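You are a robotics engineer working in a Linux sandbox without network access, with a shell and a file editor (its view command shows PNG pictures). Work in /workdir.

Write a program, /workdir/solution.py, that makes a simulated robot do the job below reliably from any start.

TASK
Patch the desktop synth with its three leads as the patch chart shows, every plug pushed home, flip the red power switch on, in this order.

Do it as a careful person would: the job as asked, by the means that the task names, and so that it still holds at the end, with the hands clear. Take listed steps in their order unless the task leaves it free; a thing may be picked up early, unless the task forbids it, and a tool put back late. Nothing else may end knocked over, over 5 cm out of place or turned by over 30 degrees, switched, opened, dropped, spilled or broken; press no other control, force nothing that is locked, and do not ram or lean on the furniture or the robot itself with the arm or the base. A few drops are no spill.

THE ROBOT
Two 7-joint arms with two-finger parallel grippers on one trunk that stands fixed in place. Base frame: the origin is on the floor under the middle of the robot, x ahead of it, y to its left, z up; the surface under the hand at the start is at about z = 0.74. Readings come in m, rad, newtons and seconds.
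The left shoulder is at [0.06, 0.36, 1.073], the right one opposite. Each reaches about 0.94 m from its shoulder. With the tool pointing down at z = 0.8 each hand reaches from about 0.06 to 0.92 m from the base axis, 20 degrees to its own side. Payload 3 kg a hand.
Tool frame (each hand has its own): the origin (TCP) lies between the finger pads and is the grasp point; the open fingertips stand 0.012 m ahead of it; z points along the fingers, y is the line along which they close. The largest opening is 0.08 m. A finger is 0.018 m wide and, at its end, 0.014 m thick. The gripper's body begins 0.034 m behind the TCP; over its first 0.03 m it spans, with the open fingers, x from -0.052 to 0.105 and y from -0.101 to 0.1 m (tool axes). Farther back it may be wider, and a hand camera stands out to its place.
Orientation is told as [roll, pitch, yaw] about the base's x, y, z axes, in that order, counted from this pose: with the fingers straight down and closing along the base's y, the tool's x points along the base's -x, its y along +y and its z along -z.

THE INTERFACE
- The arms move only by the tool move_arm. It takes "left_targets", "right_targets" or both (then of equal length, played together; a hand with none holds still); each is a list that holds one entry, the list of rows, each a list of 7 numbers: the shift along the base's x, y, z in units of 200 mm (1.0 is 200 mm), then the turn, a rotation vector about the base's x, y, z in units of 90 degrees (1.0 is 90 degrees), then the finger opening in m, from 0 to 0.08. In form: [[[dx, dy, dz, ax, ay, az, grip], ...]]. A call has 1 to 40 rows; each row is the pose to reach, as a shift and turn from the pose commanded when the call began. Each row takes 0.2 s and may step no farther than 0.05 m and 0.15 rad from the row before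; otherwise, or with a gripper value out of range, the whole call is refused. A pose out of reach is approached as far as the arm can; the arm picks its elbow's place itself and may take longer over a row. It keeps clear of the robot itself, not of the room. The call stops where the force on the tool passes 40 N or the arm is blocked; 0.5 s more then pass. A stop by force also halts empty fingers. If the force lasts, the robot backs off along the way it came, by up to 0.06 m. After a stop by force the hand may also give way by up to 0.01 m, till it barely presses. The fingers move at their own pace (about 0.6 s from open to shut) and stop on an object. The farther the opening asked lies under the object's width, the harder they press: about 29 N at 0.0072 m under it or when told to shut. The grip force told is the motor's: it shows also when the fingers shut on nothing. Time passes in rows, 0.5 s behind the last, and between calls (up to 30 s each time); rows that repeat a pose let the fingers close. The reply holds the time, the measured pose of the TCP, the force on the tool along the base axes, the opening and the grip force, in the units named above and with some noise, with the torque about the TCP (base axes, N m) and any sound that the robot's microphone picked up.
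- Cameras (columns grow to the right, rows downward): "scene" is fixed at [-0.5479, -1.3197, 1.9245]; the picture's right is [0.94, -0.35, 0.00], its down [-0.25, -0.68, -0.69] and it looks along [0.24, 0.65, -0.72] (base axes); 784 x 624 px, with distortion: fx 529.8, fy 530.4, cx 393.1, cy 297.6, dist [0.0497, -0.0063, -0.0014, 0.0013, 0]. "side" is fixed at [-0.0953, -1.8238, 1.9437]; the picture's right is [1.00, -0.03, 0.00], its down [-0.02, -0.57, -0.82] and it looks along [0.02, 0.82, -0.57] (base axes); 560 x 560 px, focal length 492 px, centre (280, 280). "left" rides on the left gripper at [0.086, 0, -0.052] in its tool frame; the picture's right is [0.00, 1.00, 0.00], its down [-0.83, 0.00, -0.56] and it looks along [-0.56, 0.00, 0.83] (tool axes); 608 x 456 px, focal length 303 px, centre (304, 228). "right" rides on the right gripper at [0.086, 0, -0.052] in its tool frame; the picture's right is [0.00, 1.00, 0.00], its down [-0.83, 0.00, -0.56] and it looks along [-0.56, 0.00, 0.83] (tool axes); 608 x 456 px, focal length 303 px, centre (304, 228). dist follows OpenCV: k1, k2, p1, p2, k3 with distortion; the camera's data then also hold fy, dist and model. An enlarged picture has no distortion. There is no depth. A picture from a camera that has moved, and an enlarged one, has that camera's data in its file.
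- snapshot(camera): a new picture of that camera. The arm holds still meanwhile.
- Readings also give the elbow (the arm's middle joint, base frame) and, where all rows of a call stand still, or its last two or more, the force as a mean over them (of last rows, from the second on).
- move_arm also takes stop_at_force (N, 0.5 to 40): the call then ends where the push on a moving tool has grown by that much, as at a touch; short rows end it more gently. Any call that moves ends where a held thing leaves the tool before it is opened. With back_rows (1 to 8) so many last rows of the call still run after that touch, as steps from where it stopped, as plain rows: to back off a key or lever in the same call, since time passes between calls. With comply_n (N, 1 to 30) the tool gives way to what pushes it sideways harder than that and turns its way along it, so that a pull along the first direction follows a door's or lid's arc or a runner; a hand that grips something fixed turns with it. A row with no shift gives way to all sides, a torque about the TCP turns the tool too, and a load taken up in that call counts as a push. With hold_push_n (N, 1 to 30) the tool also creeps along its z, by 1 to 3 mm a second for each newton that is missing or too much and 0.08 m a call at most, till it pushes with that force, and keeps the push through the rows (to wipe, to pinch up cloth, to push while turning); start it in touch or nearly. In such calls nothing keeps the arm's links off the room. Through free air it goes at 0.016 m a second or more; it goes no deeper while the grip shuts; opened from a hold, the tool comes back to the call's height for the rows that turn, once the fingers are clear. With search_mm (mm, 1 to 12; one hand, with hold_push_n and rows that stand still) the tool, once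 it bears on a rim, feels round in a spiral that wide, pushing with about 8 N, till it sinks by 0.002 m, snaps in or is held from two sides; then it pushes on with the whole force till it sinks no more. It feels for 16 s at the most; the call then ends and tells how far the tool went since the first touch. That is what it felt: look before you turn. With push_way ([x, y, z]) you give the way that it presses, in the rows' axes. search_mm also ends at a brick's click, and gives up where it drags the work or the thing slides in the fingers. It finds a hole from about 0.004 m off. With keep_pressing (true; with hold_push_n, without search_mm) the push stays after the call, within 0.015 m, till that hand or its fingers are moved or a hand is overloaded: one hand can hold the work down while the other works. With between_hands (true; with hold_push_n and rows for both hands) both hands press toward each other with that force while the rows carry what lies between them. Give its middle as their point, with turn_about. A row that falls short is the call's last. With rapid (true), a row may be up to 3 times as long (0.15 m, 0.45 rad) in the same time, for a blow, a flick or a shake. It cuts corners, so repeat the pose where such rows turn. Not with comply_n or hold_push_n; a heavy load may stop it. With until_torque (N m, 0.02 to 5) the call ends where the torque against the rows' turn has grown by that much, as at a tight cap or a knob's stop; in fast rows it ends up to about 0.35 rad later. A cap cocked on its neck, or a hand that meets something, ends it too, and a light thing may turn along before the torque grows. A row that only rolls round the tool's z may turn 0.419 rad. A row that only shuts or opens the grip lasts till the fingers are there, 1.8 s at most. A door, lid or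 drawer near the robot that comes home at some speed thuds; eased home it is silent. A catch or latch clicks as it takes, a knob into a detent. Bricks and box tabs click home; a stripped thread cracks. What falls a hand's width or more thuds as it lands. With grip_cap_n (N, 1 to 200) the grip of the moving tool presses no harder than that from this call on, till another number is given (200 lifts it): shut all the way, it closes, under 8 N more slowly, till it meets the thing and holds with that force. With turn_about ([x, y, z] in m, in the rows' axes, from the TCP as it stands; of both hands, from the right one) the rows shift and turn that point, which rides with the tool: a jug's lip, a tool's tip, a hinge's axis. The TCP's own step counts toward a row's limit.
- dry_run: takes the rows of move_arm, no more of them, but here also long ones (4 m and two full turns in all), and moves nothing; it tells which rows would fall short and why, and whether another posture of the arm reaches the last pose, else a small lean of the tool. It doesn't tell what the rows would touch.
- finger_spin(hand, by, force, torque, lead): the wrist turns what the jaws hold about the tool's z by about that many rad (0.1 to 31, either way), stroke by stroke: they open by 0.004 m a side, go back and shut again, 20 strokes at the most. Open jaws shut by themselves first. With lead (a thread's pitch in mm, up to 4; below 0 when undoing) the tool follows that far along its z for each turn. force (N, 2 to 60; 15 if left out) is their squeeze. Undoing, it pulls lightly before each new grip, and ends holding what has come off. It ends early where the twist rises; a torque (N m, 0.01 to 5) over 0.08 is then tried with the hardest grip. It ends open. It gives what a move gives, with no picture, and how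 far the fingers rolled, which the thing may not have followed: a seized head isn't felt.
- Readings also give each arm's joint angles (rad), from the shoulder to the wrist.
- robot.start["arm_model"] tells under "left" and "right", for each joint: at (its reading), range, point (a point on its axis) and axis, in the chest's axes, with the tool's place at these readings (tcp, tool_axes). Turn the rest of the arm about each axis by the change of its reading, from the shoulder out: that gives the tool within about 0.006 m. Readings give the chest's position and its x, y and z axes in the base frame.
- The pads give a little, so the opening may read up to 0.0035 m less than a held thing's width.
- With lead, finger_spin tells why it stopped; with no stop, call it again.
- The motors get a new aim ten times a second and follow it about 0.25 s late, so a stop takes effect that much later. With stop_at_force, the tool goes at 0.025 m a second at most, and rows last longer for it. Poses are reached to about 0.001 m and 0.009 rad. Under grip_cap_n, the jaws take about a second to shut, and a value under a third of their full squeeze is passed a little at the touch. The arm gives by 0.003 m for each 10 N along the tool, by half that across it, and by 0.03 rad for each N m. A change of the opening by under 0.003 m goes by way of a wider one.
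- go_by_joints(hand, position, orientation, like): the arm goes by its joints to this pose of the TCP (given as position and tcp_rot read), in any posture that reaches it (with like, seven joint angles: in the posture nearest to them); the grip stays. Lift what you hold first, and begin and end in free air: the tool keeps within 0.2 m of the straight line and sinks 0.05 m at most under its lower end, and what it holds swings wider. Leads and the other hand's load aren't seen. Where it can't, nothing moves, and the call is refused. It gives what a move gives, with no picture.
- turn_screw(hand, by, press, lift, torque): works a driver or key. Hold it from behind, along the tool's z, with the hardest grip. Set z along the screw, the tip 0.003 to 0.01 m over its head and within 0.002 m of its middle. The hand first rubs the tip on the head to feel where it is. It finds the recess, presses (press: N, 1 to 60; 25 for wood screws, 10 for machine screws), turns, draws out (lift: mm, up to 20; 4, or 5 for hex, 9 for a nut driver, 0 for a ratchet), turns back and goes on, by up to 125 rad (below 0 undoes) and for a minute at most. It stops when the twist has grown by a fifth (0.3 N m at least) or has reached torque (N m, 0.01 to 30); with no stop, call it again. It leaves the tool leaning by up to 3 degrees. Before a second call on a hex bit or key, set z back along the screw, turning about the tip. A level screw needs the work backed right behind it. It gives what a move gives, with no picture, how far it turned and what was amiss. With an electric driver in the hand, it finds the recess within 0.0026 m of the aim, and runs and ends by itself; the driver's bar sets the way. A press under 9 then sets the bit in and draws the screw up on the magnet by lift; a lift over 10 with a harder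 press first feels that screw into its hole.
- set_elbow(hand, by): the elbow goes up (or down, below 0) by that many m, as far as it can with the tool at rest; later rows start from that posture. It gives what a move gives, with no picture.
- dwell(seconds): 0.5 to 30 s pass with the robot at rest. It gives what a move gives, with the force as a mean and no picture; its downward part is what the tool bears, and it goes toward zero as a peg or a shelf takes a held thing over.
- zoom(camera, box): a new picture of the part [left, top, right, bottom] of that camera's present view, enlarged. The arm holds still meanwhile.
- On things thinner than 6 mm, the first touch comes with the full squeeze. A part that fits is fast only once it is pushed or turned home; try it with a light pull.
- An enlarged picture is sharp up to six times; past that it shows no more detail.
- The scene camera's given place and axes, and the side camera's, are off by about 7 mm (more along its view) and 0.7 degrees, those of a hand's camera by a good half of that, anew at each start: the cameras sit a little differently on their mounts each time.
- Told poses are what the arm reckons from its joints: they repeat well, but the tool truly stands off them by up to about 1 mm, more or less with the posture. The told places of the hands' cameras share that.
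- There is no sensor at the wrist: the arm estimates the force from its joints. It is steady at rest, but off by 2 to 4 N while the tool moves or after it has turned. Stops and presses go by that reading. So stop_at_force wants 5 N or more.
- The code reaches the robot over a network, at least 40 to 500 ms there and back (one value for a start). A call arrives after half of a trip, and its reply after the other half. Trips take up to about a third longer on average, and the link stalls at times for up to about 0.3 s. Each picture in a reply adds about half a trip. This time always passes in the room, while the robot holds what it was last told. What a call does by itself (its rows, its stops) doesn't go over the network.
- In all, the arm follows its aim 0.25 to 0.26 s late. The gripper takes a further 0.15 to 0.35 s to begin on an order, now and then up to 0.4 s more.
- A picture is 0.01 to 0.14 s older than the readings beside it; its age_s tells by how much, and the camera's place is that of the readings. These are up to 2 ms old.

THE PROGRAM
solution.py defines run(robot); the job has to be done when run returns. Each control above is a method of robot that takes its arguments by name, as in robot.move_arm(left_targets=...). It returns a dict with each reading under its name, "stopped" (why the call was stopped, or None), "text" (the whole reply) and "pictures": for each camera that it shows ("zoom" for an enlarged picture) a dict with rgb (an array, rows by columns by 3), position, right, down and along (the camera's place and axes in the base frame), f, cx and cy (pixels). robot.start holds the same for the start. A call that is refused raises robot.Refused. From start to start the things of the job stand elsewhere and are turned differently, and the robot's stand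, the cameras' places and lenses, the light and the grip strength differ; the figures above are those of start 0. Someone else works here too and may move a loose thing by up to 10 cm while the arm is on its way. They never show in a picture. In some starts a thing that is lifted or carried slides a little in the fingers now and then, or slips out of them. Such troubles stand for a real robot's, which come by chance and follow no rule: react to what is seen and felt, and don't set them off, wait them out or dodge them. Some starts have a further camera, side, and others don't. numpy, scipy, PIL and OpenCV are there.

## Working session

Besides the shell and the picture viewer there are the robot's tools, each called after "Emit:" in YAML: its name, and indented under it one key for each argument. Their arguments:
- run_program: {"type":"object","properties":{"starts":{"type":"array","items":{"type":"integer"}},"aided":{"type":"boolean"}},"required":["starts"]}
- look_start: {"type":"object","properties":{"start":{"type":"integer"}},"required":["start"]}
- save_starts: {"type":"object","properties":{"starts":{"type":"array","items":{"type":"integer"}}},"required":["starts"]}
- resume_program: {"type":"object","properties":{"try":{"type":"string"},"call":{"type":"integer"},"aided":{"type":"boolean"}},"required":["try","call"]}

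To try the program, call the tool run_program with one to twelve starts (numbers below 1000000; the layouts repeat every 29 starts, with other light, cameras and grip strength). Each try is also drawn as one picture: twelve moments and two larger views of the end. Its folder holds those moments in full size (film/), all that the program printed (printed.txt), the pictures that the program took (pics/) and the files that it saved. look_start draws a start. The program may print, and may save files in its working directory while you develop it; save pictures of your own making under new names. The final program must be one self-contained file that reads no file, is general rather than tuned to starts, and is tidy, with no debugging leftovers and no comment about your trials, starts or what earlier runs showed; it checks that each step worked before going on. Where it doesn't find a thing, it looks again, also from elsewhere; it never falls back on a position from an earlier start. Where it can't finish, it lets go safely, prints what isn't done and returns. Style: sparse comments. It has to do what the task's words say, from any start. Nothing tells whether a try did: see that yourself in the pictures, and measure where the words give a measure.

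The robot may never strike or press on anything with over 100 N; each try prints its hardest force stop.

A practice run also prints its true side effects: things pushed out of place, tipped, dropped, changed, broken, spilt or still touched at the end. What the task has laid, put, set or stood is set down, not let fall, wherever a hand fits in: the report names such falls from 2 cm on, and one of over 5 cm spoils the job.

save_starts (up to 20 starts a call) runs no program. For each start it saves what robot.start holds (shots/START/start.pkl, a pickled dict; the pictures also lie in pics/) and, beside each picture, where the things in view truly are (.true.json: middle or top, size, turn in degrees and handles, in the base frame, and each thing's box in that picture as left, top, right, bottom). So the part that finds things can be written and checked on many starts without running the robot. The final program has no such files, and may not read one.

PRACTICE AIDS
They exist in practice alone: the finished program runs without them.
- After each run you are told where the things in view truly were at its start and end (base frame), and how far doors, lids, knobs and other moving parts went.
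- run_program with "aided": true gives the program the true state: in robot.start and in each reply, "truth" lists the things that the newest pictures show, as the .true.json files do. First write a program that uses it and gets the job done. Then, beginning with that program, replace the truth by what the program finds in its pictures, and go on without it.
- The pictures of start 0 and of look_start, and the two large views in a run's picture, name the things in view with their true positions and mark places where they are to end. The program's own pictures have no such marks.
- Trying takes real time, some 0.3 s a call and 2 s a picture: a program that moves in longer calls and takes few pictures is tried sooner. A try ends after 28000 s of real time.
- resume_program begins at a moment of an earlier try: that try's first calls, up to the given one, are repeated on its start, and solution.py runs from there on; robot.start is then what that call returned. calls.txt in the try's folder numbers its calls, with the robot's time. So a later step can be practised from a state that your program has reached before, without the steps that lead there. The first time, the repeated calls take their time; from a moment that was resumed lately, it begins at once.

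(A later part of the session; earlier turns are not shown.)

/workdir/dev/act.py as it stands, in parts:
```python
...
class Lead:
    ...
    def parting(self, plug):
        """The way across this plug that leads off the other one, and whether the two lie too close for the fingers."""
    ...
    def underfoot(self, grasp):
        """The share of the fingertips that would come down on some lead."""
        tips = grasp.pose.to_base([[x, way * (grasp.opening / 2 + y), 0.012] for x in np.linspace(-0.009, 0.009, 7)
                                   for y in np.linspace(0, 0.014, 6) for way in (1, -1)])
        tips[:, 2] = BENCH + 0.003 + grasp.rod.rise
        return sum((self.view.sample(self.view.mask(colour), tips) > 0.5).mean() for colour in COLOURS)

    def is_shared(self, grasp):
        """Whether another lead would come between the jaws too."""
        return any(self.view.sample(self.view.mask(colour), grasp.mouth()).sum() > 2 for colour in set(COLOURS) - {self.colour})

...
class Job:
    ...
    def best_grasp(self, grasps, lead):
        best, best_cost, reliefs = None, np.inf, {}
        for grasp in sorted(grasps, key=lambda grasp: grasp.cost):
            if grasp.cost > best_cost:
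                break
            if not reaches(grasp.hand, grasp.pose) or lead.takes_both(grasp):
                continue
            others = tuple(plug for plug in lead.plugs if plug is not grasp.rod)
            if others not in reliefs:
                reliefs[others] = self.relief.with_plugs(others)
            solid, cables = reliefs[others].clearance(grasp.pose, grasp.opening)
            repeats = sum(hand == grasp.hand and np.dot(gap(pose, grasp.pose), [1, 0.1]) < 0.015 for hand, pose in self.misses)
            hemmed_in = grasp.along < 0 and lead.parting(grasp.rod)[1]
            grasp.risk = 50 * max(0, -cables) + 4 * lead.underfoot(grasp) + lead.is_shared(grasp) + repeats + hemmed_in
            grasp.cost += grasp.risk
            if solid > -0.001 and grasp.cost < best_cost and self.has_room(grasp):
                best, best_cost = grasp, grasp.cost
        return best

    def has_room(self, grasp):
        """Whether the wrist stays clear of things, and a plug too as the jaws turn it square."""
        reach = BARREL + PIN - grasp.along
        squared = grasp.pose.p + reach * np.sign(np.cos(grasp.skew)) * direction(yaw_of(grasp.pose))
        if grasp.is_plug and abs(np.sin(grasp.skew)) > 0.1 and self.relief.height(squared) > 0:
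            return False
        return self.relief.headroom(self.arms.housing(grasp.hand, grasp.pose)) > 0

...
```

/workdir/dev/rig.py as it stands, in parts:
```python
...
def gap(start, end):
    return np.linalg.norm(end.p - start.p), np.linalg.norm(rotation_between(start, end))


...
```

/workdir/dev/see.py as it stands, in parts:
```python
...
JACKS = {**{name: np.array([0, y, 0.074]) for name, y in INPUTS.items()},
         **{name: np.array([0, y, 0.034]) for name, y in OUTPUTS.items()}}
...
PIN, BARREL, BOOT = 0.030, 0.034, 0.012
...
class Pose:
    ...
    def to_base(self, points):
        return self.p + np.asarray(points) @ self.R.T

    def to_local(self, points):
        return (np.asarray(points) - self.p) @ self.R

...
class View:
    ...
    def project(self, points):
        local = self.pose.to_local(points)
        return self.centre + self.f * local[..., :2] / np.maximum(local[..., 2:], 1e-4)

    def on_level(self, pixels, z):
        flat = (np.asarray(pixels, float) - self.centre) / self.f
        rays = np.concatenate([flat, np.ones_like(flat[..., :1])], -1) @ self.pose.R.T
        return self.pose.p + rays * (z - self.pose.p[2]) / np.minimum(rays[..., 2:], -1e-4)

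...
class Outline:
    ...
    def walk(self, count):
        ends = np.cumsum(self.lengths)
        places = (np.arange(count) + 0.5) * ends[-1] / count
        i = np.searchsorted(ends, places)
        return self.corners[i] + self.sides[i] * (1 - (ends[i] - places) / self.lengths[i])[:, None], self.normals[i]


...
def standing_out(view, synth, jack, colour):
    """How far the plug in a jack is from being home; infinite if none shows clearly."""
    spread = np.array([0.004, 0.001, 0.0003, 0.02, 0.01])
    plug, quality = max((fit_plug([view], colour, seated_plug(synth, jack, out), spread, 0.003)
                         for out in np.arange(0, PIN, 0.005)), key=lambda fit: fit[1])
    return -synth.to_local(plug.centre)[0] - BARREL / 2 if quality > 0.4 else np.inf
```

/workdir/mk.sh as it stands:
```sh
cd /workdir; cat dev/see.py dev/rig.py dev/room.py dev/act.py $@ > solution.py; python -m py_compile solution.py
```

```bash
cd /workdir && cp dev/act.py dev/act_036.py && cp dev/see.py dev/see_036.py && python - <<'E'
def edit(f,a,b):
    s=open(f).read(); assert s.count(a)==1,(f,a,s.count(a)); open(f,'w').write(s.replace(a,b))
edit('dev/see.py',"""    return -synth.to_local(plug.centre)[0] - BARREL / 2 if quality > 0.4 else np.inf""",
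"""    centre = view.on_level(view.project(plug.centre), synth.to_base(JACKS[jack])[2])
    return -synth.to_local(centre)[0] - BARREL / 2 if quality > 0.4 else np.inf""")
edit('dev/act.py',"""            repeats = sum(hand == grasp.hand and np.dot(gap(pose, grasp.pose), [1, 0.1]) < 0.015 for hand, pose in self.misses)
            hemmed_in = grasp.along < 0 and lead.parting(grasp.rod)[1]
            grasp.risk = 50 * max(0, -cables) + 4 * lead.underfoot(grasp) + lead.is_shared(grasp) + repeats + hemmed_in
""","""            hemmed_in = grasp.along < 0 and lead.parting(grasp.rod)[1]
            grasp.risk = 50 * max(0, -cables) + 4 * lead.underfoot(grasp) + lead.is_shared(grasp) + self.repeats(grasp) + hemmed_in
""")
edit('dev/act.py',"""    def has_room(self, grasp):""","""    def repeats(self, grasp):
        \"\"\"How often this grasp has missed; a miss on the same spot at another angle counts half.\"\"\"
        gaps = [gap(pose, grasp.pose) for hand, pose in self.misses if hand == grasp.hand]
        return sum(1 if distance + 0.1 * angle < 0.015 else 0.5 for distance, angle in gaps if distance < 0.015)

    def has_room(self, grasp):""")
E
sh mk.sh; cat dev/rig.py dev/room.py
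```

```text
TOOL_DOWN = np.diag([-1.0, 1.0, -1.0])
SHOULDER, WRIST = np.array([0.06, 0.36, 1.073]), np.array([0, 0, -0.207])
LEAN, CARRY_LEAN = np.radians([30, 10])
OTHER = {"left": "right", "right": "left"}
CAMERA = Pose([0.087, 0, -0.052], np.array([[0, 1, 0], [-0.827, 0, -0.562], [-0.562, 0, 0.827]]).T)


def hand_pose(position, yaw=0.0, lean=0.0, roll=0.0):
    """The fingers point down and `lean` toward `yaw`; the camera trails behind them."""
    return Pose(position, Rotation.from_euler("ZXY", [yaw, roll, -lean]).as_matrix() @ TOOL_DOWN)


def rotation_between(start, end):
    return Rotation.from_matrix(end.R @ start.R.T).as_rotvec()


def gap(start, end):
    return np.linalg.norm(end.p - start.p), np.linalg.norm(rotation_between(start, end))


def between(start, end, share):
    return Pose(start.p + (end.p - start.p) * share, turn(rotation_between(start, end) * share) @ start.R)


def yaw_of(pose):
    return heading(np.cross(pose.R[:, 1], UP))


def arm_span(hand, pose):
    return pose.to_base(WRIST) - SHOULDER * [1, SIDE[hand], 1]


def stretch(hand, pose):
    """The share of the arm's comfortable reach that a pose takes."""
    x, y, z = arm_span(hand, pose)
    return np.hypot(np.hypot(x, y) - 0.088, z) / 0.705


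def twist(hand, pose):
    """The share of the wrist's comfortable turn that a pose takes."""
    outward = SIDE[hand] * (yaw_of(pose) - heading(arm_span(hand, pose)))
    return max(outward / np.radians(100), abs(yaw_of(pose)) / np.radians(165))


def reaches(hand, pose):
    return stretch(hand, pose) < 1 and twist(hand, pose) < 1


def eased(hand, pose):
    """Near the shoulder a leaning hand cramps the wrist, so there it travels more upright."""
    return pose if stretch(hand, pose) > 0.75 else hand_pose(pose.p, yaw_of(pose), CARRY_LEAN)


def within_reach(hand, pose):
    while stretch(hand, pose) > 0.99 and pose.p[0] > 0.3:
        pose = pose.shifted([-0.005, 0, 0])
    return pose


class Chain:
    """An arm's kinematics, to foresee the postures that a path leads it through."""

    def __init__(self, model, chest, side):
        self.side = side
        self.rest, self.range = np.array(model["at"]), np.array(model["range"])
        self.points, self.axes = np.add(model["point"], chest), [unit(np.array(axis)) for axis in model["axis"]]
        self.tool = Pose(np.add(model["tcp"], chest), np.transpose(model["tool_axes"]))

    def links(self, joints):
        """The tool's pose, a point on each joint's axis, and the axes."""
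        link, points, axes = Pose(np.zeros(3), np.eye(3)), [], []
        for point, axis, rotation in zip(self.points, self.axes, turn(self.axes * (joints - self.rest)[:, None])):
            points.append(link.to_base(point))
            axes.append(link.R @ axis)
            link = Pose(link.to_base(point - rotation @ point), link.R @ rotation)
        return Pose(link.to_base(self.tool.p), link.R @ self.tool.R), points, axes

    def state(self, joints):
        """The tool's pose and the Jacobian."""
        tool, points, axes = self.links(joints)
        return tool, np.hstack([np.cross(axes, tool.p - points), axes]).T

    def toward(self, joints, target):
        """The least change of the joints that brings the tool to a nearby pose, and how freely it moves there."""
        tool, jacobian = self.state(joints)
        error = np.r_[target.p - tool.p, rotation_between(tool, target)]
        square = jacobian @ jacobian.T + 1e-5 * np.eye(6)
        return joints + jacobian.T @ np.linalg.solve(square, error), np.sqrt(np.linalg.eigvalsh(square)[0])

    def housing(self, joints, target):
        """The middle line of the wrist's housing, which bulges toward the other arm, once the tool is at a pose."""
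        start = self.links(joints)[0]
        for share in np.linspace(0.1, 1, 10):
            joints = self.toward(joints, between(start, target, share))[0]
        _, points, axes = self.links(joints)
        return points[5] - self.side * np.outer(np.linspace(-0.01, 0.09, 5), axes[5])

    def margins(self, joints):
        return np.minimum(joints - self.range[:, 0], self.range[:, 1] - joints)

    def strain(self, joints, path):
        """How near a path takes the arm to its joints' ends, a singular posture, a flipped wrist or a low elbow."""
        strains = []
        for target in path:
            joints, freedom = self.toward(joints, target)
            strains.append(10 * np.maximum(0, 0.22 - self.margins(joints)).sum() + 30 * max(0, 0.06 - freedom)
                           + 0.5 * abs(joints[2]) + 0.3 * abs(joints[4]) + max(0, abs(joints[4]) - 1.0))
        return (max(strains) + np.mean(strains)) / 2

    def swing(self, joints, way):
        """The postures that follow as the elbow swings one way while the tool stays."""
        tool, postures = self.state(joints)[0], []
        drift = way * np.array([1, 0, -1, 0, 0.5, 0, 0])
        for _ in range(24):
            idle = np.linalg.svd(self.state(joints)[1])[2][-1]
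            drift = idle * np.sign(idle @ drift)
            margin = self.margins(joints).min()
            joints = self.toward(self.toward(joints + 0.15 * drift, tool)[0], tool)[0]
            if self.margins(joints).min() < min(0.1, margin):
                break
            postures.append(joints)
        return postures[1::2]


class Arms:
    """Moves the hands to poses in the base frame and takes their pictures."""

    def __init__(self, robot):
        self.robot = robot
        self.reply = robot.start
        self.aim = {hand: self.pose(hand) for hand in SIDE}
        self.grip = {hand: min(0.08, self.width(hand)) for hand in SIDE}
        self.mount = {hand: np.zeros(6) for hand in SIDE}
        chest = robot.start["chest position"]
        self.chain = {hand: Chain(robot.start["arm_model"][hand], chest, SIDE[hand]) for hand in SIDE}
        self.heard = ""
        self.snagged = False

    def pose(self, hand):
        axes = Rotation.from_euler("xyz", self.reply[hand + "_tcp_rot"]).as_matrix() @ TOOL_DOWN
        return Pose(self.reply[hand + "_position"], axes)

    def width(self, hand):
        return self.reply[hand + "_width"]

    def joints(self, hand):
        return np.array(self.reply[hand + "_joint angles"])

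    def housing(self, hand, pose):
        return self.chain[hand].housing(self.joints(hand), pose)

    def prepare(self, hand, waypoints, gain=0.15):
        """In free air, swing the elbow to where it suits the path ahead."""
        chain, joints = self.chain[hand], self.joints(hand)
        path = [row[hand] for row in self.rows({hand: waypoints}, 0.03, 0.1)]
        best, least = [], chain.strain(joints, path) - gain
        for postures in (chain.swing(joints, way) for way in (1, -1) if least > 0.25):
            for count, posture in enumerate(postures, 1):
                strain = chain.strain(posture, path)
                if strain < least:
                    best, least = postures[:count], strain
        pose = self.aim[hand]
        for posture in best[::-3][::-1]:
            self.go_by_joints(hand, pose, posture)

    def go_by_joints(self, hand, pose, posture):
        orientation = Rotation.from_matrix(pose.R @ TOOL_DOWN).as_euler("xyz")
        try:
            self.reply = self.robot.go_by_joints(hand=hand, position=pose.p.tolist(), orientation=orientation.tolist(),
                                                 like=posture.tolist())
        except self.robot.Refused:
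            return
        self.take_bearings([hand])

    def rows(self, paths, step, angle):
        rows, starts = [], {hand: self.aim[hand] for hand in paths}
        for waypoints in zip(*paths.values()):
            ends = dict(zip(paths, waypoints))
            gaps = np.array([gap(starts[hand], ends[hand]) for hand in paths]) / [step, angle]
            count = int(np.ceil(gaps.max() - 1e-6))
            rows += [{hand: between(starts[hand], ends[hand], k / count) for hand in paths} for k in range(1, count + 1)]
            starts = ends
        return rows or [starts]

    def move_together(self, paths, step=0.04, angle=0.14, settle=0, **options):
        """Follow each hand's waypoints; tells whether the hands got there."""
        rows = self.rows(paths, step, angle)
        rows += rows[-1:] * settle
        for first in range(0, len(rows), 40):
            batch = rows[first:first + 40]
            targets = {hand + "_targets": [[self.command(hand, row[hand]) for row in batch]] for hand in paths}
            self.aim.update(batch[-1])
            self.reply = self.robot.move_arm(**targets, **options)
            self.heard += "".join(line for line in self.reply["text"].splitlines() if line.startswith("heard"))
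            if self.reply["stopped"] or "leant on" in self.reply["text"] or any(self.is_short(hand) for hand in paths):
                self.take_bearings(paths)
                return False
        if settle > 1:
            self.take_bearings(paths)
        return True

    def command(self, hand, pose):
        start = self.aim[hand]
        return np.r_[(pose.p - start.p) / 0.2, rotation_between(start, pose) / (np.pi / 2), self.grip[hand]].tolist()

    def is_short(self, hand):
        distance, angle = gap(self.pose(hand), self.aim[hand])
        return distance > 0.012 or angle > 0.08

    def take_bearings(self, hands):
        self.aim.update({hand: self.pose(hand) for hand in hands})

    def move(self, hand, *waypoints, grip=None, **options):
        if grip is not None:
            self.grip[hand] = grip
        return self.move_together({hand: waypoints}, **options)

    def ease(self, hand, *waypoints, force=7):
        """Move slowly; give up, with a little slack, where the hand is held back twice at one place."""
        self.snagged, width = False, self.width(hand)
        for waypoint in waypoints:
            start, snags = self.aim[hand], []
            while not self.move(hand, waypoint, step=0.005, angle=0.06, stop_at_force=force):
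                here = self.aim[hand]
                if not self.reply["stopped"] or self.width(hand) < width - 0.003:
                    return False
                self.move(hand, between(here, start, 0.015 / max(0.015, np.dot(gap(here, start), [1, 0.05]))), step=0.008)
                self.snagged = len(snags) > 3 or any(np.dot(gap(snag, here), [1, 0.05]) < 0.012 for snag in snags)
                if self.snagged:
                    return False
                snags.append(here)
        return True

    def set_grip(self, hand, opening, **options):
        for _ in range(3):
            if self.move(hand, self.aim[hand], grip=opening, **options):
                return

    def look(self, hand):
        return View(self.robot.snapshot(camera=hand)["pictures"][hand], hand, self.mount[hand])

    def look_closely(self, hand, points, half_width):
        """An enlarged picture of at least this width that takes in all the points."""
        local = CAMERA.to_local(self.pose(hand).to_local(np.reshape(points, (-1, 3))))
        lens = self.robot.start["pictures"][hand]
        size, scale = np.array(lens["rgb"].shape[1::-1]), lens["f"] / local[:, 2].mean()
        pixels = size / 2 + lens["f"] * local[:, :2] / local[:, 2:]
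        share = max(scale * half_width / size[0], *(np.ptp(pixels, axis=0) / 2 + 0.045 * scale) / size)
        half = size * np.clip(share, 1 / 12, 0.48)
        centre = np.clip((pixels.min(0) + pixels.max(0)) / 2, half, size - half)
        box = np.r_[centre - half, centre + half].round().astype(int).tolist()
        return View(self.robot.zoom(camera=hand, box=box)["pictures"]["zoom"], hand, self.mount[hand])


def box_surface(*ranges):
    axes = [np.linspace(low, high, int(np.ceil(abs(high - low) / 0.007)) + 1) for low, high in ranges]
    points = np.array(list(itertools.product(*axes)))
    return points[((points == points.min(0)) | (points == points.max(0))).any(1)]


# The gripper in its tool frame: palm, body, connector, camera, its bracket and the wrist; then one finger.
GRIPPER = np.concatenate([box_surface(*box) for box in (
    ((-0.021, 0.021), (-0.103, 0.103), (-0.06, -0.036)), ((-0.03, 0.03), (-0.1, 0.1), (-0.115, -0.06)),
    ((-0.052, -0.028), (-0.017, 0.017), (-0.084, -0.047)), ((0.072, 0.108), (-0.02, 0.02), (-0.083, -0.049)),
    ((0.03, 0.072), (-0.008, 0.008), (-0.083, -0.06)), ((-0.045, 0.045), (-0.045, 0.045), (-0.16, -0.115)))])
FINGER = np.concatenate([box_surface((-0.009, 0.009), (0, 0.014), (-0.008, 0.012)),
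                         box_surface((-0.0105, 0.0105), (0, 0.02), (-0.02, -0.008)),
                         box_surface((-0.0105, 0.0105), (0, 0.027), (-0.036, -0.02))])


def bare_bench(view):
    """The pixels that show wood or a lead."""
    shades = np.log(cv2.GaussianBlur(view.rgb, (0, 0), 1.2) + 4)
    tint = -np.diff(shades, axis=2)
    wood = np.median(tint[:len(tint) // 3].reshape(-1, 2), axis=0)
    bare = ((np.abs(tint - wood) < [0.13, 0.24]).all(2) & (tint.sum(2) > wood.sum() - 0.18)
            & (shades[..., 0] > np.median(shades[..., 0]) - 1.3))
    return np.max([bare] + [view.mask(colour) for colour in COLOURS], axis=0).astype(np.float32)


def off_synth(synth, points):
    x, y, _ = np.moveaxis(synth.to_local(points), -1, 0)
    return np.maximum(np.abs(x - SYNTH_DEPTH / 2) - SYNTH_DEPTH / 2, np.abs(y) - SYNTH_HALF_WIDTH)


class Relief:
    """How high things stand on the bench, with a margin; whatever isn't recognised counts as tall."""

    CELL, TALL, TRAY = 0.002, 0.17, 0.032

    def __init__(self, views, synth, taken):
        grid = bench_grid(self.CELL, 0)
        x, y, _ = np.moveaxis(synth.to_local(grid), 2, 0)
        away = off_synth(synth, grid)
        bare = np.max([view.sample(bare_bench(view), grid) for view in views], axis=0) > 0.5
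        red = np.max([view.sample(view.mask("red"), grid) for view in views], axis=0) > 0.5
        tray = cv2.morphologyEx((red & ~bare).astype(np.uint8), cv2.MORPH_OPEN, disc(2))
        tray = cv2.morphologyEx(tray, cv2.MORPH_CLOSE, disc(12))
        other = ~bare & (tray == 0) & (away > 0) & (grid[..., 0] > 0.45)
        other = cv2.morphologyEx(other.astype(np.uint8), cv2.MORPH_OPEN, disc(7))
        self.heights = np.maximum(self.TRAY * cv2.dilate(tray, disc(3)), self.TALL * cv2.dilate(other, disc(8)))
        self.add(away < 0.007, SYNTH_HEIGHT + np.where(x > 0.02, 0.028, 0.006))
        self.open = (self.heights < self.TALL) & (away > -0.002) & (grid[..., 0] < 1)
        self.cables = np.zeros_like(self.heights)
        for jack in taken:
            _, across, height = JACKS[jack]
            behind = -x - BARREL - BOOT
            self.add((np.abs(y - across) < 0.009) & (x < 0) & (behind < 0.002), height + 0.009)
            stub = (np.abs(y - across) < 0.005) & (behind > 0)
            self.cables[stub] = height - 0.6 * behind[stub]

    def add(self, cells, height):
        self.heights = np.maximum(self.heights, cells * height)

    def cells(self, points):
        index = np.rint((np.asarray(points) - BENCH_CORNER)[..., :2] / self.CELL).astype(int)
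        return tuple(np.moveaxis(np.clip(index, 0, np.array(self.heights.shape) - 1), -1, 0))

    def height(self, points):
        return self.heights[self.cells(points)]

    def is_open(self, points):
        """Whether a lead could lie there."""
        return self.open[self.cells(points)]

    def with_plugs(self, plugs):
        relief = copy.copy(self)
        for rear, front, radius in ((-0.014, 0.014, 3), (-0.03, 0.044, 2)):
            marks = np.zeros(self.heights.shape, np.uint8)
            for plug in plugs:
                marks[self.cells(plug.at(np.arange(rear, front, 0.001)))] = 1
            relief.add(cv2.dilate(marks, disc(radius)), 0.01)
        return relief

    def widened(self, by):
        relief = copy.copy(self)
        relief.heights = cv2.dilate(self.heights, disc(round(by / self.CELL)))
        return relief

    def clearance(self, pose, opening):
        """How far the gripper stays above solid things, and above the cables that leave the seated plugs."""
        finger = FINGER + [0, opening / 2, 0]
        points = pose.to_base(np.concatenate([GRIPPER, finger, finger * [1, -1, 1]]))
        cells, rise = self.cells(points), points[:, 2] - BENCH
        return (rise - self.heights[cells]).min(), (rise - self.cables[cells]).min()

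    def headroom(self, housing):
        """How far the wrist's housing stays above solid things."""
        rim = np.array([0.048 * direction(angle) for angle in np.arange(0, 2 * np.pi, 0.5)])
        points = housing[:, None] + rim - 0.05 * UP
        return (points[..., 2] - BENCH - self.height(points)).min()
```

```bash
cd /workdir && sed -n 135,328p dev/see.py; python - <<'E'
import ast,re
src=open('/workdir/solution.py').read(); t=ast.parse(src)
names=[n.name for n in ast.walk(t) if isinstance(n,(ast.FunctionDef,ast.ClassDef))]
names+=[x.id for n in t.body if isinstance(n,ast.Assign) for tg in n.targets for x in ast.walk(tg) if isinstance(x,ast.Name)]
print('unused',[n for n in names if len(re.findall(r'\b'+n+r'\b',src))<2])
print(len(src.split('\n')),max(map(len,src.split('\n'))))
print([l.strip() for l in src.split('\n') if '#' in l or 'print(' in l or 'open(' in l and 'is_open' not in l])
E
python -m pyflakes solution.py 2>&1 | head
```

```text
                excess, low, high = {
                    "yellow": (np.minimum(r, 1.3 * g) - 1.9 * b - np.maximum(g - r, 0), 0.2, 0.6),
                    "green": (g - np.maximum(r, b), 0.05, 0.3),
                    "purple": (np.minimum(b, 1.25 * r) - g, 0.12, 0.36),
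                    "red": (r - 1.6 * np.maximum(g, b) - np.abs(g - b), 0.0, 0.25),
                }[kind]
                self.masks[kind] = np.clip((excess / (rgb.max(2) + 10) - low) / (high - low), 0, 1)
        return self.masks[kind]


def read_pixels(image, pixels, outside=0.0):
    flat = np.clip(pixels, -1e4, 1e4).astype(np.float32).reshape(-1, 2)
    padded = np.resize(flat, (-(-len(flat) // 256), 256, 2))
    values = cv2.remap(image, padded, None, cv2.INTER_LINEAR, borderValue=(outside,) * 3)
    return values.reshape(-1, *image.shape[2:])[:len(flat)].reshape(*pixels.shape[:-1], *image.shape[2:])


def find_synth(views):
    """Rough pose of the synth, from a red switch on a dark top of the right size."""
    xs, ys = np.linspace(0.008, 0.112, 8), np.linspace(-0.13, 0.13, 16)
    top = np.array([[x, y, SYNTH_HEIGHT] for x in xs for y in ys])
    beyond = np.array([[x, y, z] for y in ys for x, z in ((0, 0.095), (0, 0.085), (0.132, SYNTH_HEIGHT))])
    best, best_score = None, 1.35
    for view in views:
        grey = view.mask("grey")
        dark = np.clip((np.percentile(grey, 60) - 0.45 - grey) / 0.3, 0, 1).astype(np.float32)
        count, _, stats, centres = cv2.connectedComponentsWithStats((view.mask("red") > 0.5).astype(np.uint8))
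        for i in range(1, count):
            spot = view.on_level(centres[i], BENCH + SWITCH[2])
            area = stats[i, cv2.CC_STAT_AREA] * (view.pose.to_local(spot)[2] / view.f) ** 2
            if not 1.5e-4 < area < 14e-4:
                continue
            for yaw in np.radians(np.arange(-70, 71)):
                axes = turn(UP * yaw)
                pose = Pose(spot - axes @ SWITCH, axes)
                score = (view.sample(dark, pose.to_base(top), 0.5).mean()
                         + 1 - view.sample(dark, pose.to_base(beyond), 0.5).mean())
                if score > best_score:
                    best, best_score = pose, score
    return best


def guess_synth(views):
    """The rough pose, then others turned about the switch, as shadows can falsify its heading."""
    rough = find_synth(views)
    for angle in np.radians([0, 4, -4, 8, -8, 12, -12, 16, -16] if rough else []):
        axes = turn(UP * angle) @ rough.R
        yield Pose(rough.to_base(SWITCH) - axes @ SWITCH, axes)


def level_patch(synth, place, reach):
    span = np.arange(-reach, reach, 0.001)
    return plane_grid(synth.to_base(place), synth.R[:, 0], synth.R[:, 1], span, span)


def sees_switch(view, synth, reach):
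    return view.sample(view.mask("red"), level_patch(synth, SWITCH, reach)).sum() > 80


def lamp_is_lit(view, synth):
    green = view.sample(view.rgb, level_patch(synth, LAMP, 0.009))[..., 1]
    bright = (green > 2 * np.median(green) + 60).astype(np.uint8)
    return cv2.erode(bright, np.ones((3, 3), np.uint8)).sum() > 5


def find_jacks(view, synth, reach, taken=()):
    """Pixels of the empty jacks that show clearly within `reach` of where they are expected."""
    step = 0.0005
    found = {}
    for name, place in JACKS.items():
        if name in taken:
            continue
        radius, half = (0.004, 16) if name in INPUTS else (0.0105, 27)
        span = np.arange(-half, half + 1) * step
        distance = np.hypot(*np.meshgrid(span, span))
        template = np.clip((distance - radius) / (2 * step) + 0.5, 0, 1)
        weight = np.abs(distance - radius) < 0.003
        size = half + int(reach / step)
        span = np.arange(-size, size + 1) * step
        centre, across = synth.to_base(place), -synth.R[:, 1]
        panel = view.sample(view.mask("grey"), plane_grid(centre, across, -UP, span, span))
        match = cv2.matchTemplate(panel, template.astype(np.float32), cv2.TM_CCOEFF_NORMED, mask=weight.astype(np.uint8))
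        match = np.where(np.abs(match) <= 1, match, 0)
        row, column = np.unravel_index(match.argmax(), match.shape)
        if match.max() < 0.85 or min(row, column) == 0 or max(row, column) == len(match) - 1:
            continue
        offsets = []
        for index, (a, b, c) in ((column, match[row, column - 1:column + 2]), (row, match[row - 1:row + 2, column])):
            offsets.append((index + (a - c) / (2 * min(a - 2 * b + c, -1e-6)) - (len(match) - 1) / 2) * step)
        found[name] = view.project(centre + offsets[0] * across - offsets[1] * UP)
    return found


def jack_errors(view, jacks, synth):
    return view.project(synth.to_base([JACKS[name] for name in jacks])) - list(jacks.values())


def upright(synth, z):
    return Pose([*synth.p[:2], z], turn(UP * heading(synth.R[:, 0])))


def track_synth(view, synth, reach, taken=(), height_doubt=0.001):
    """The synth's pose refined by the jacks in one view, and how many jacks agree with it."""
    jacks = find_jacks(view, synth, reach, taken)
    start = upright(synth, BENCH)
    spread = np.array([reach / 2, reach / 2, height_doubt, 0.004, 0.004, 2 * reach])
    while len(jacks) >= 2:
        def misfit(change):
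            return np.r_[jack_errors(view, jacks, start.nudged(change * spread)).ravel() / 0.3, change]

        fitted = start.nudged(least_squares(misfit, np.zeros(6), loss="soft_l1", f_scale=2).x * spread)
        errors = np.linalg.norm(jack_errors(view, jacks, fitted), axis=1)
        if errors.max() < 0.6 + 100 * reach:
            return fitted, len(jacks)
        del jacks[list(jacks)[errors.argmax()]]
    return synth, 0


def confirm_guess(views, guesses, taken):
    """The synth's pose from the first guess that enough jacks agree with, or None."""
    fits = [(None, 0)]
    for guess in guesses:
        fits += [track_synth(view, guess, 0.015, taken) for view in views]
        if max(count for _, count in fits) > 2:
            break
    return max(fits, key=lambda fit: fit[1])[0]


def calibrate(views, synth):
    """The synth's pose and one camera's mounting error from several views of the jacks, or None."""
    seen = []
    for view in views:
        synth, count = track_synth(view, synth, 0.02, height_doubt=0.005)
        seen.append(find_jacks(view, synth, 0.003))
        if min(count, len(seen[-1])) < 4:
            return None
    start = upright(synth, BENCH)
    # One row each for the synth, the camera's mount and the arm's own error in every view.
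    spread = np.array([[0.03, 0.03, 0.0007, 0.002, 0.002, 0.1], [0.003, 0.003, 0.006, 0.005, 0.005, 0.005]]
                      + [[0.0004] * 3 + [0.001] * 3] * len(views))

    def pixel_errors(change):
        values = change.reshape(spread.shape) * spread
        for view, slack in zip(views, values[2:]):
            view.remount(values[1] + slack)
        fitted = start.nudged(values[0])
        return np.concatenate([jack_errors(view, jacks, fitted).ravel() for view, jacks in zip(views, seen)])

    change = least_squares(lambda c: np.r_[pixel_errors(c) / 0.2, c], np.zeros(spread.size), loss="soft_l1", f_scale=2).x
    if np.median(np.abs(pixel_errors(change))) > 0.4 or np.abs(change[12:]).max() > 6:
        return None
    values = change.reshape(spread.shape) * spread
    return start.nudged(values[0]), values[1]


def read_chart(view, synth):
    """Each lead's two jacks, from the panel drawn on the chart behind the synth, or None."""
    behind = synth.to_base([0.3, 0, 0.2])
    middle, scale = view.project(behind), view.f / view.pose.to_local(behind)[2]
    dots = {}
    for colour in COLOURS:
        thick = cv2.morphologyEx((view.mask(colour) > 0.4).astype(np.uint8), cv2.MORPH_OPEN,
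                                 disc(max(2, round(0.0045 * scale))))
        _, _, stats, centres = cv2.connectedComponentsWithStats(thick)
        offsets = (centres - middle) / scale
        dots[colour] = [centres[i] for i in np.argsort(np.abs(offsets) @ [1, 2])
                        if stats[i, 2:4].max() < 0.03 * scale and (np.abs(offsets[i]) < [0.45, 0.14]).all()][:5]
    names = list(JACKS)
    layout = np.array([JACKS[name][1:] for name in names])
    rim = 0.0092 * np.array([direction(a)[:2] for a in np.linspace(0, 2 * np.pi, 16, endpoint=False)])
    best, best_error = None, 0.003 * scale
    for pairs in itertools.product(*(itertools.combinations(dots[colour], 2) for colour in COLOURS)):
        ends = np.reshape(pairs, (6, 2))
        if np.ptp(ends[:, 1]) > 0.14 * scale or np.ptp(ends[:, 0]) > 0.5 * scale:
            continue
        # The hand cameras see the chart upside down: its inputs lie lowest in the picture, its left at the right.
        by_height = np.argsort(-ends[:, 1])
        order = [i for row in (by_height[:3], by_height[3:]) for i in sorted(row, key=lambda i: -ends[i, 0])]
        for inputs, outputs in itertools.product(itertools.combinations(range(5), 3),
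                                                 itertools.combinations(range(5, 9), 3)):
            chosen = list(inputs + outputs)
            warp = cv2.findHomography(layout[chosen], ends[order])[0]
            if warp is None:
                continue
            drawn = cv2.perspectiveTransform(layout[None], warp)[0]
            error = np.abs(drawn[chosen] - ends[order]).max()
            rims = cv2.perspectiveTransform(layout[:, None] + rim, warp)
            shades = np.median(read_pixels(view.mask("grey"), rims), 1)
            if error < best_error and shades[:5].min() > shades[5:].max():
                jack_of = {end: names[jack] for end, jack in zip(order, chosen)}
                best = {colour: (jack_of[2 * i], jack_of[2 * i + 1]) for i, colour in enumerate(COLOURS)}
                best_error = error
    return best

unused ['run']
1827 131
['# Synth frame: origin on the bench under the middle of the jack panel, x into the panel, y left.', "# One row each for the synth, the camera's mount and the arm's own error in every view.", '# The hand cameras see the chart upside down: its inputs lie lowest in the picture, its left at the right.', '# The gripper in its tool frame: palm, body, connector, camera, its bracket and the wrist; then one finger.', '# Getting about', '# Looking', "# An end that has slipped may hang on the other leads' loops.", '# Picking up', '# The two lines of sight meet above the bench if the plug lies on a cable.', '# The far plug follows a sideways pull only by half.', "# The plug has come down on the lead's other one.", '# Plugging in', '# Over other leads the free end has to hang clear.', '# A fresh grip lets a binding plug line itself up.', '# Switching on', 'print("Stopped:", problem)', 'print("Stopped:", problem)', 'print("Not done:",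 ", ".join(job.undone()))']
python3.13: No module named pyflakes
```

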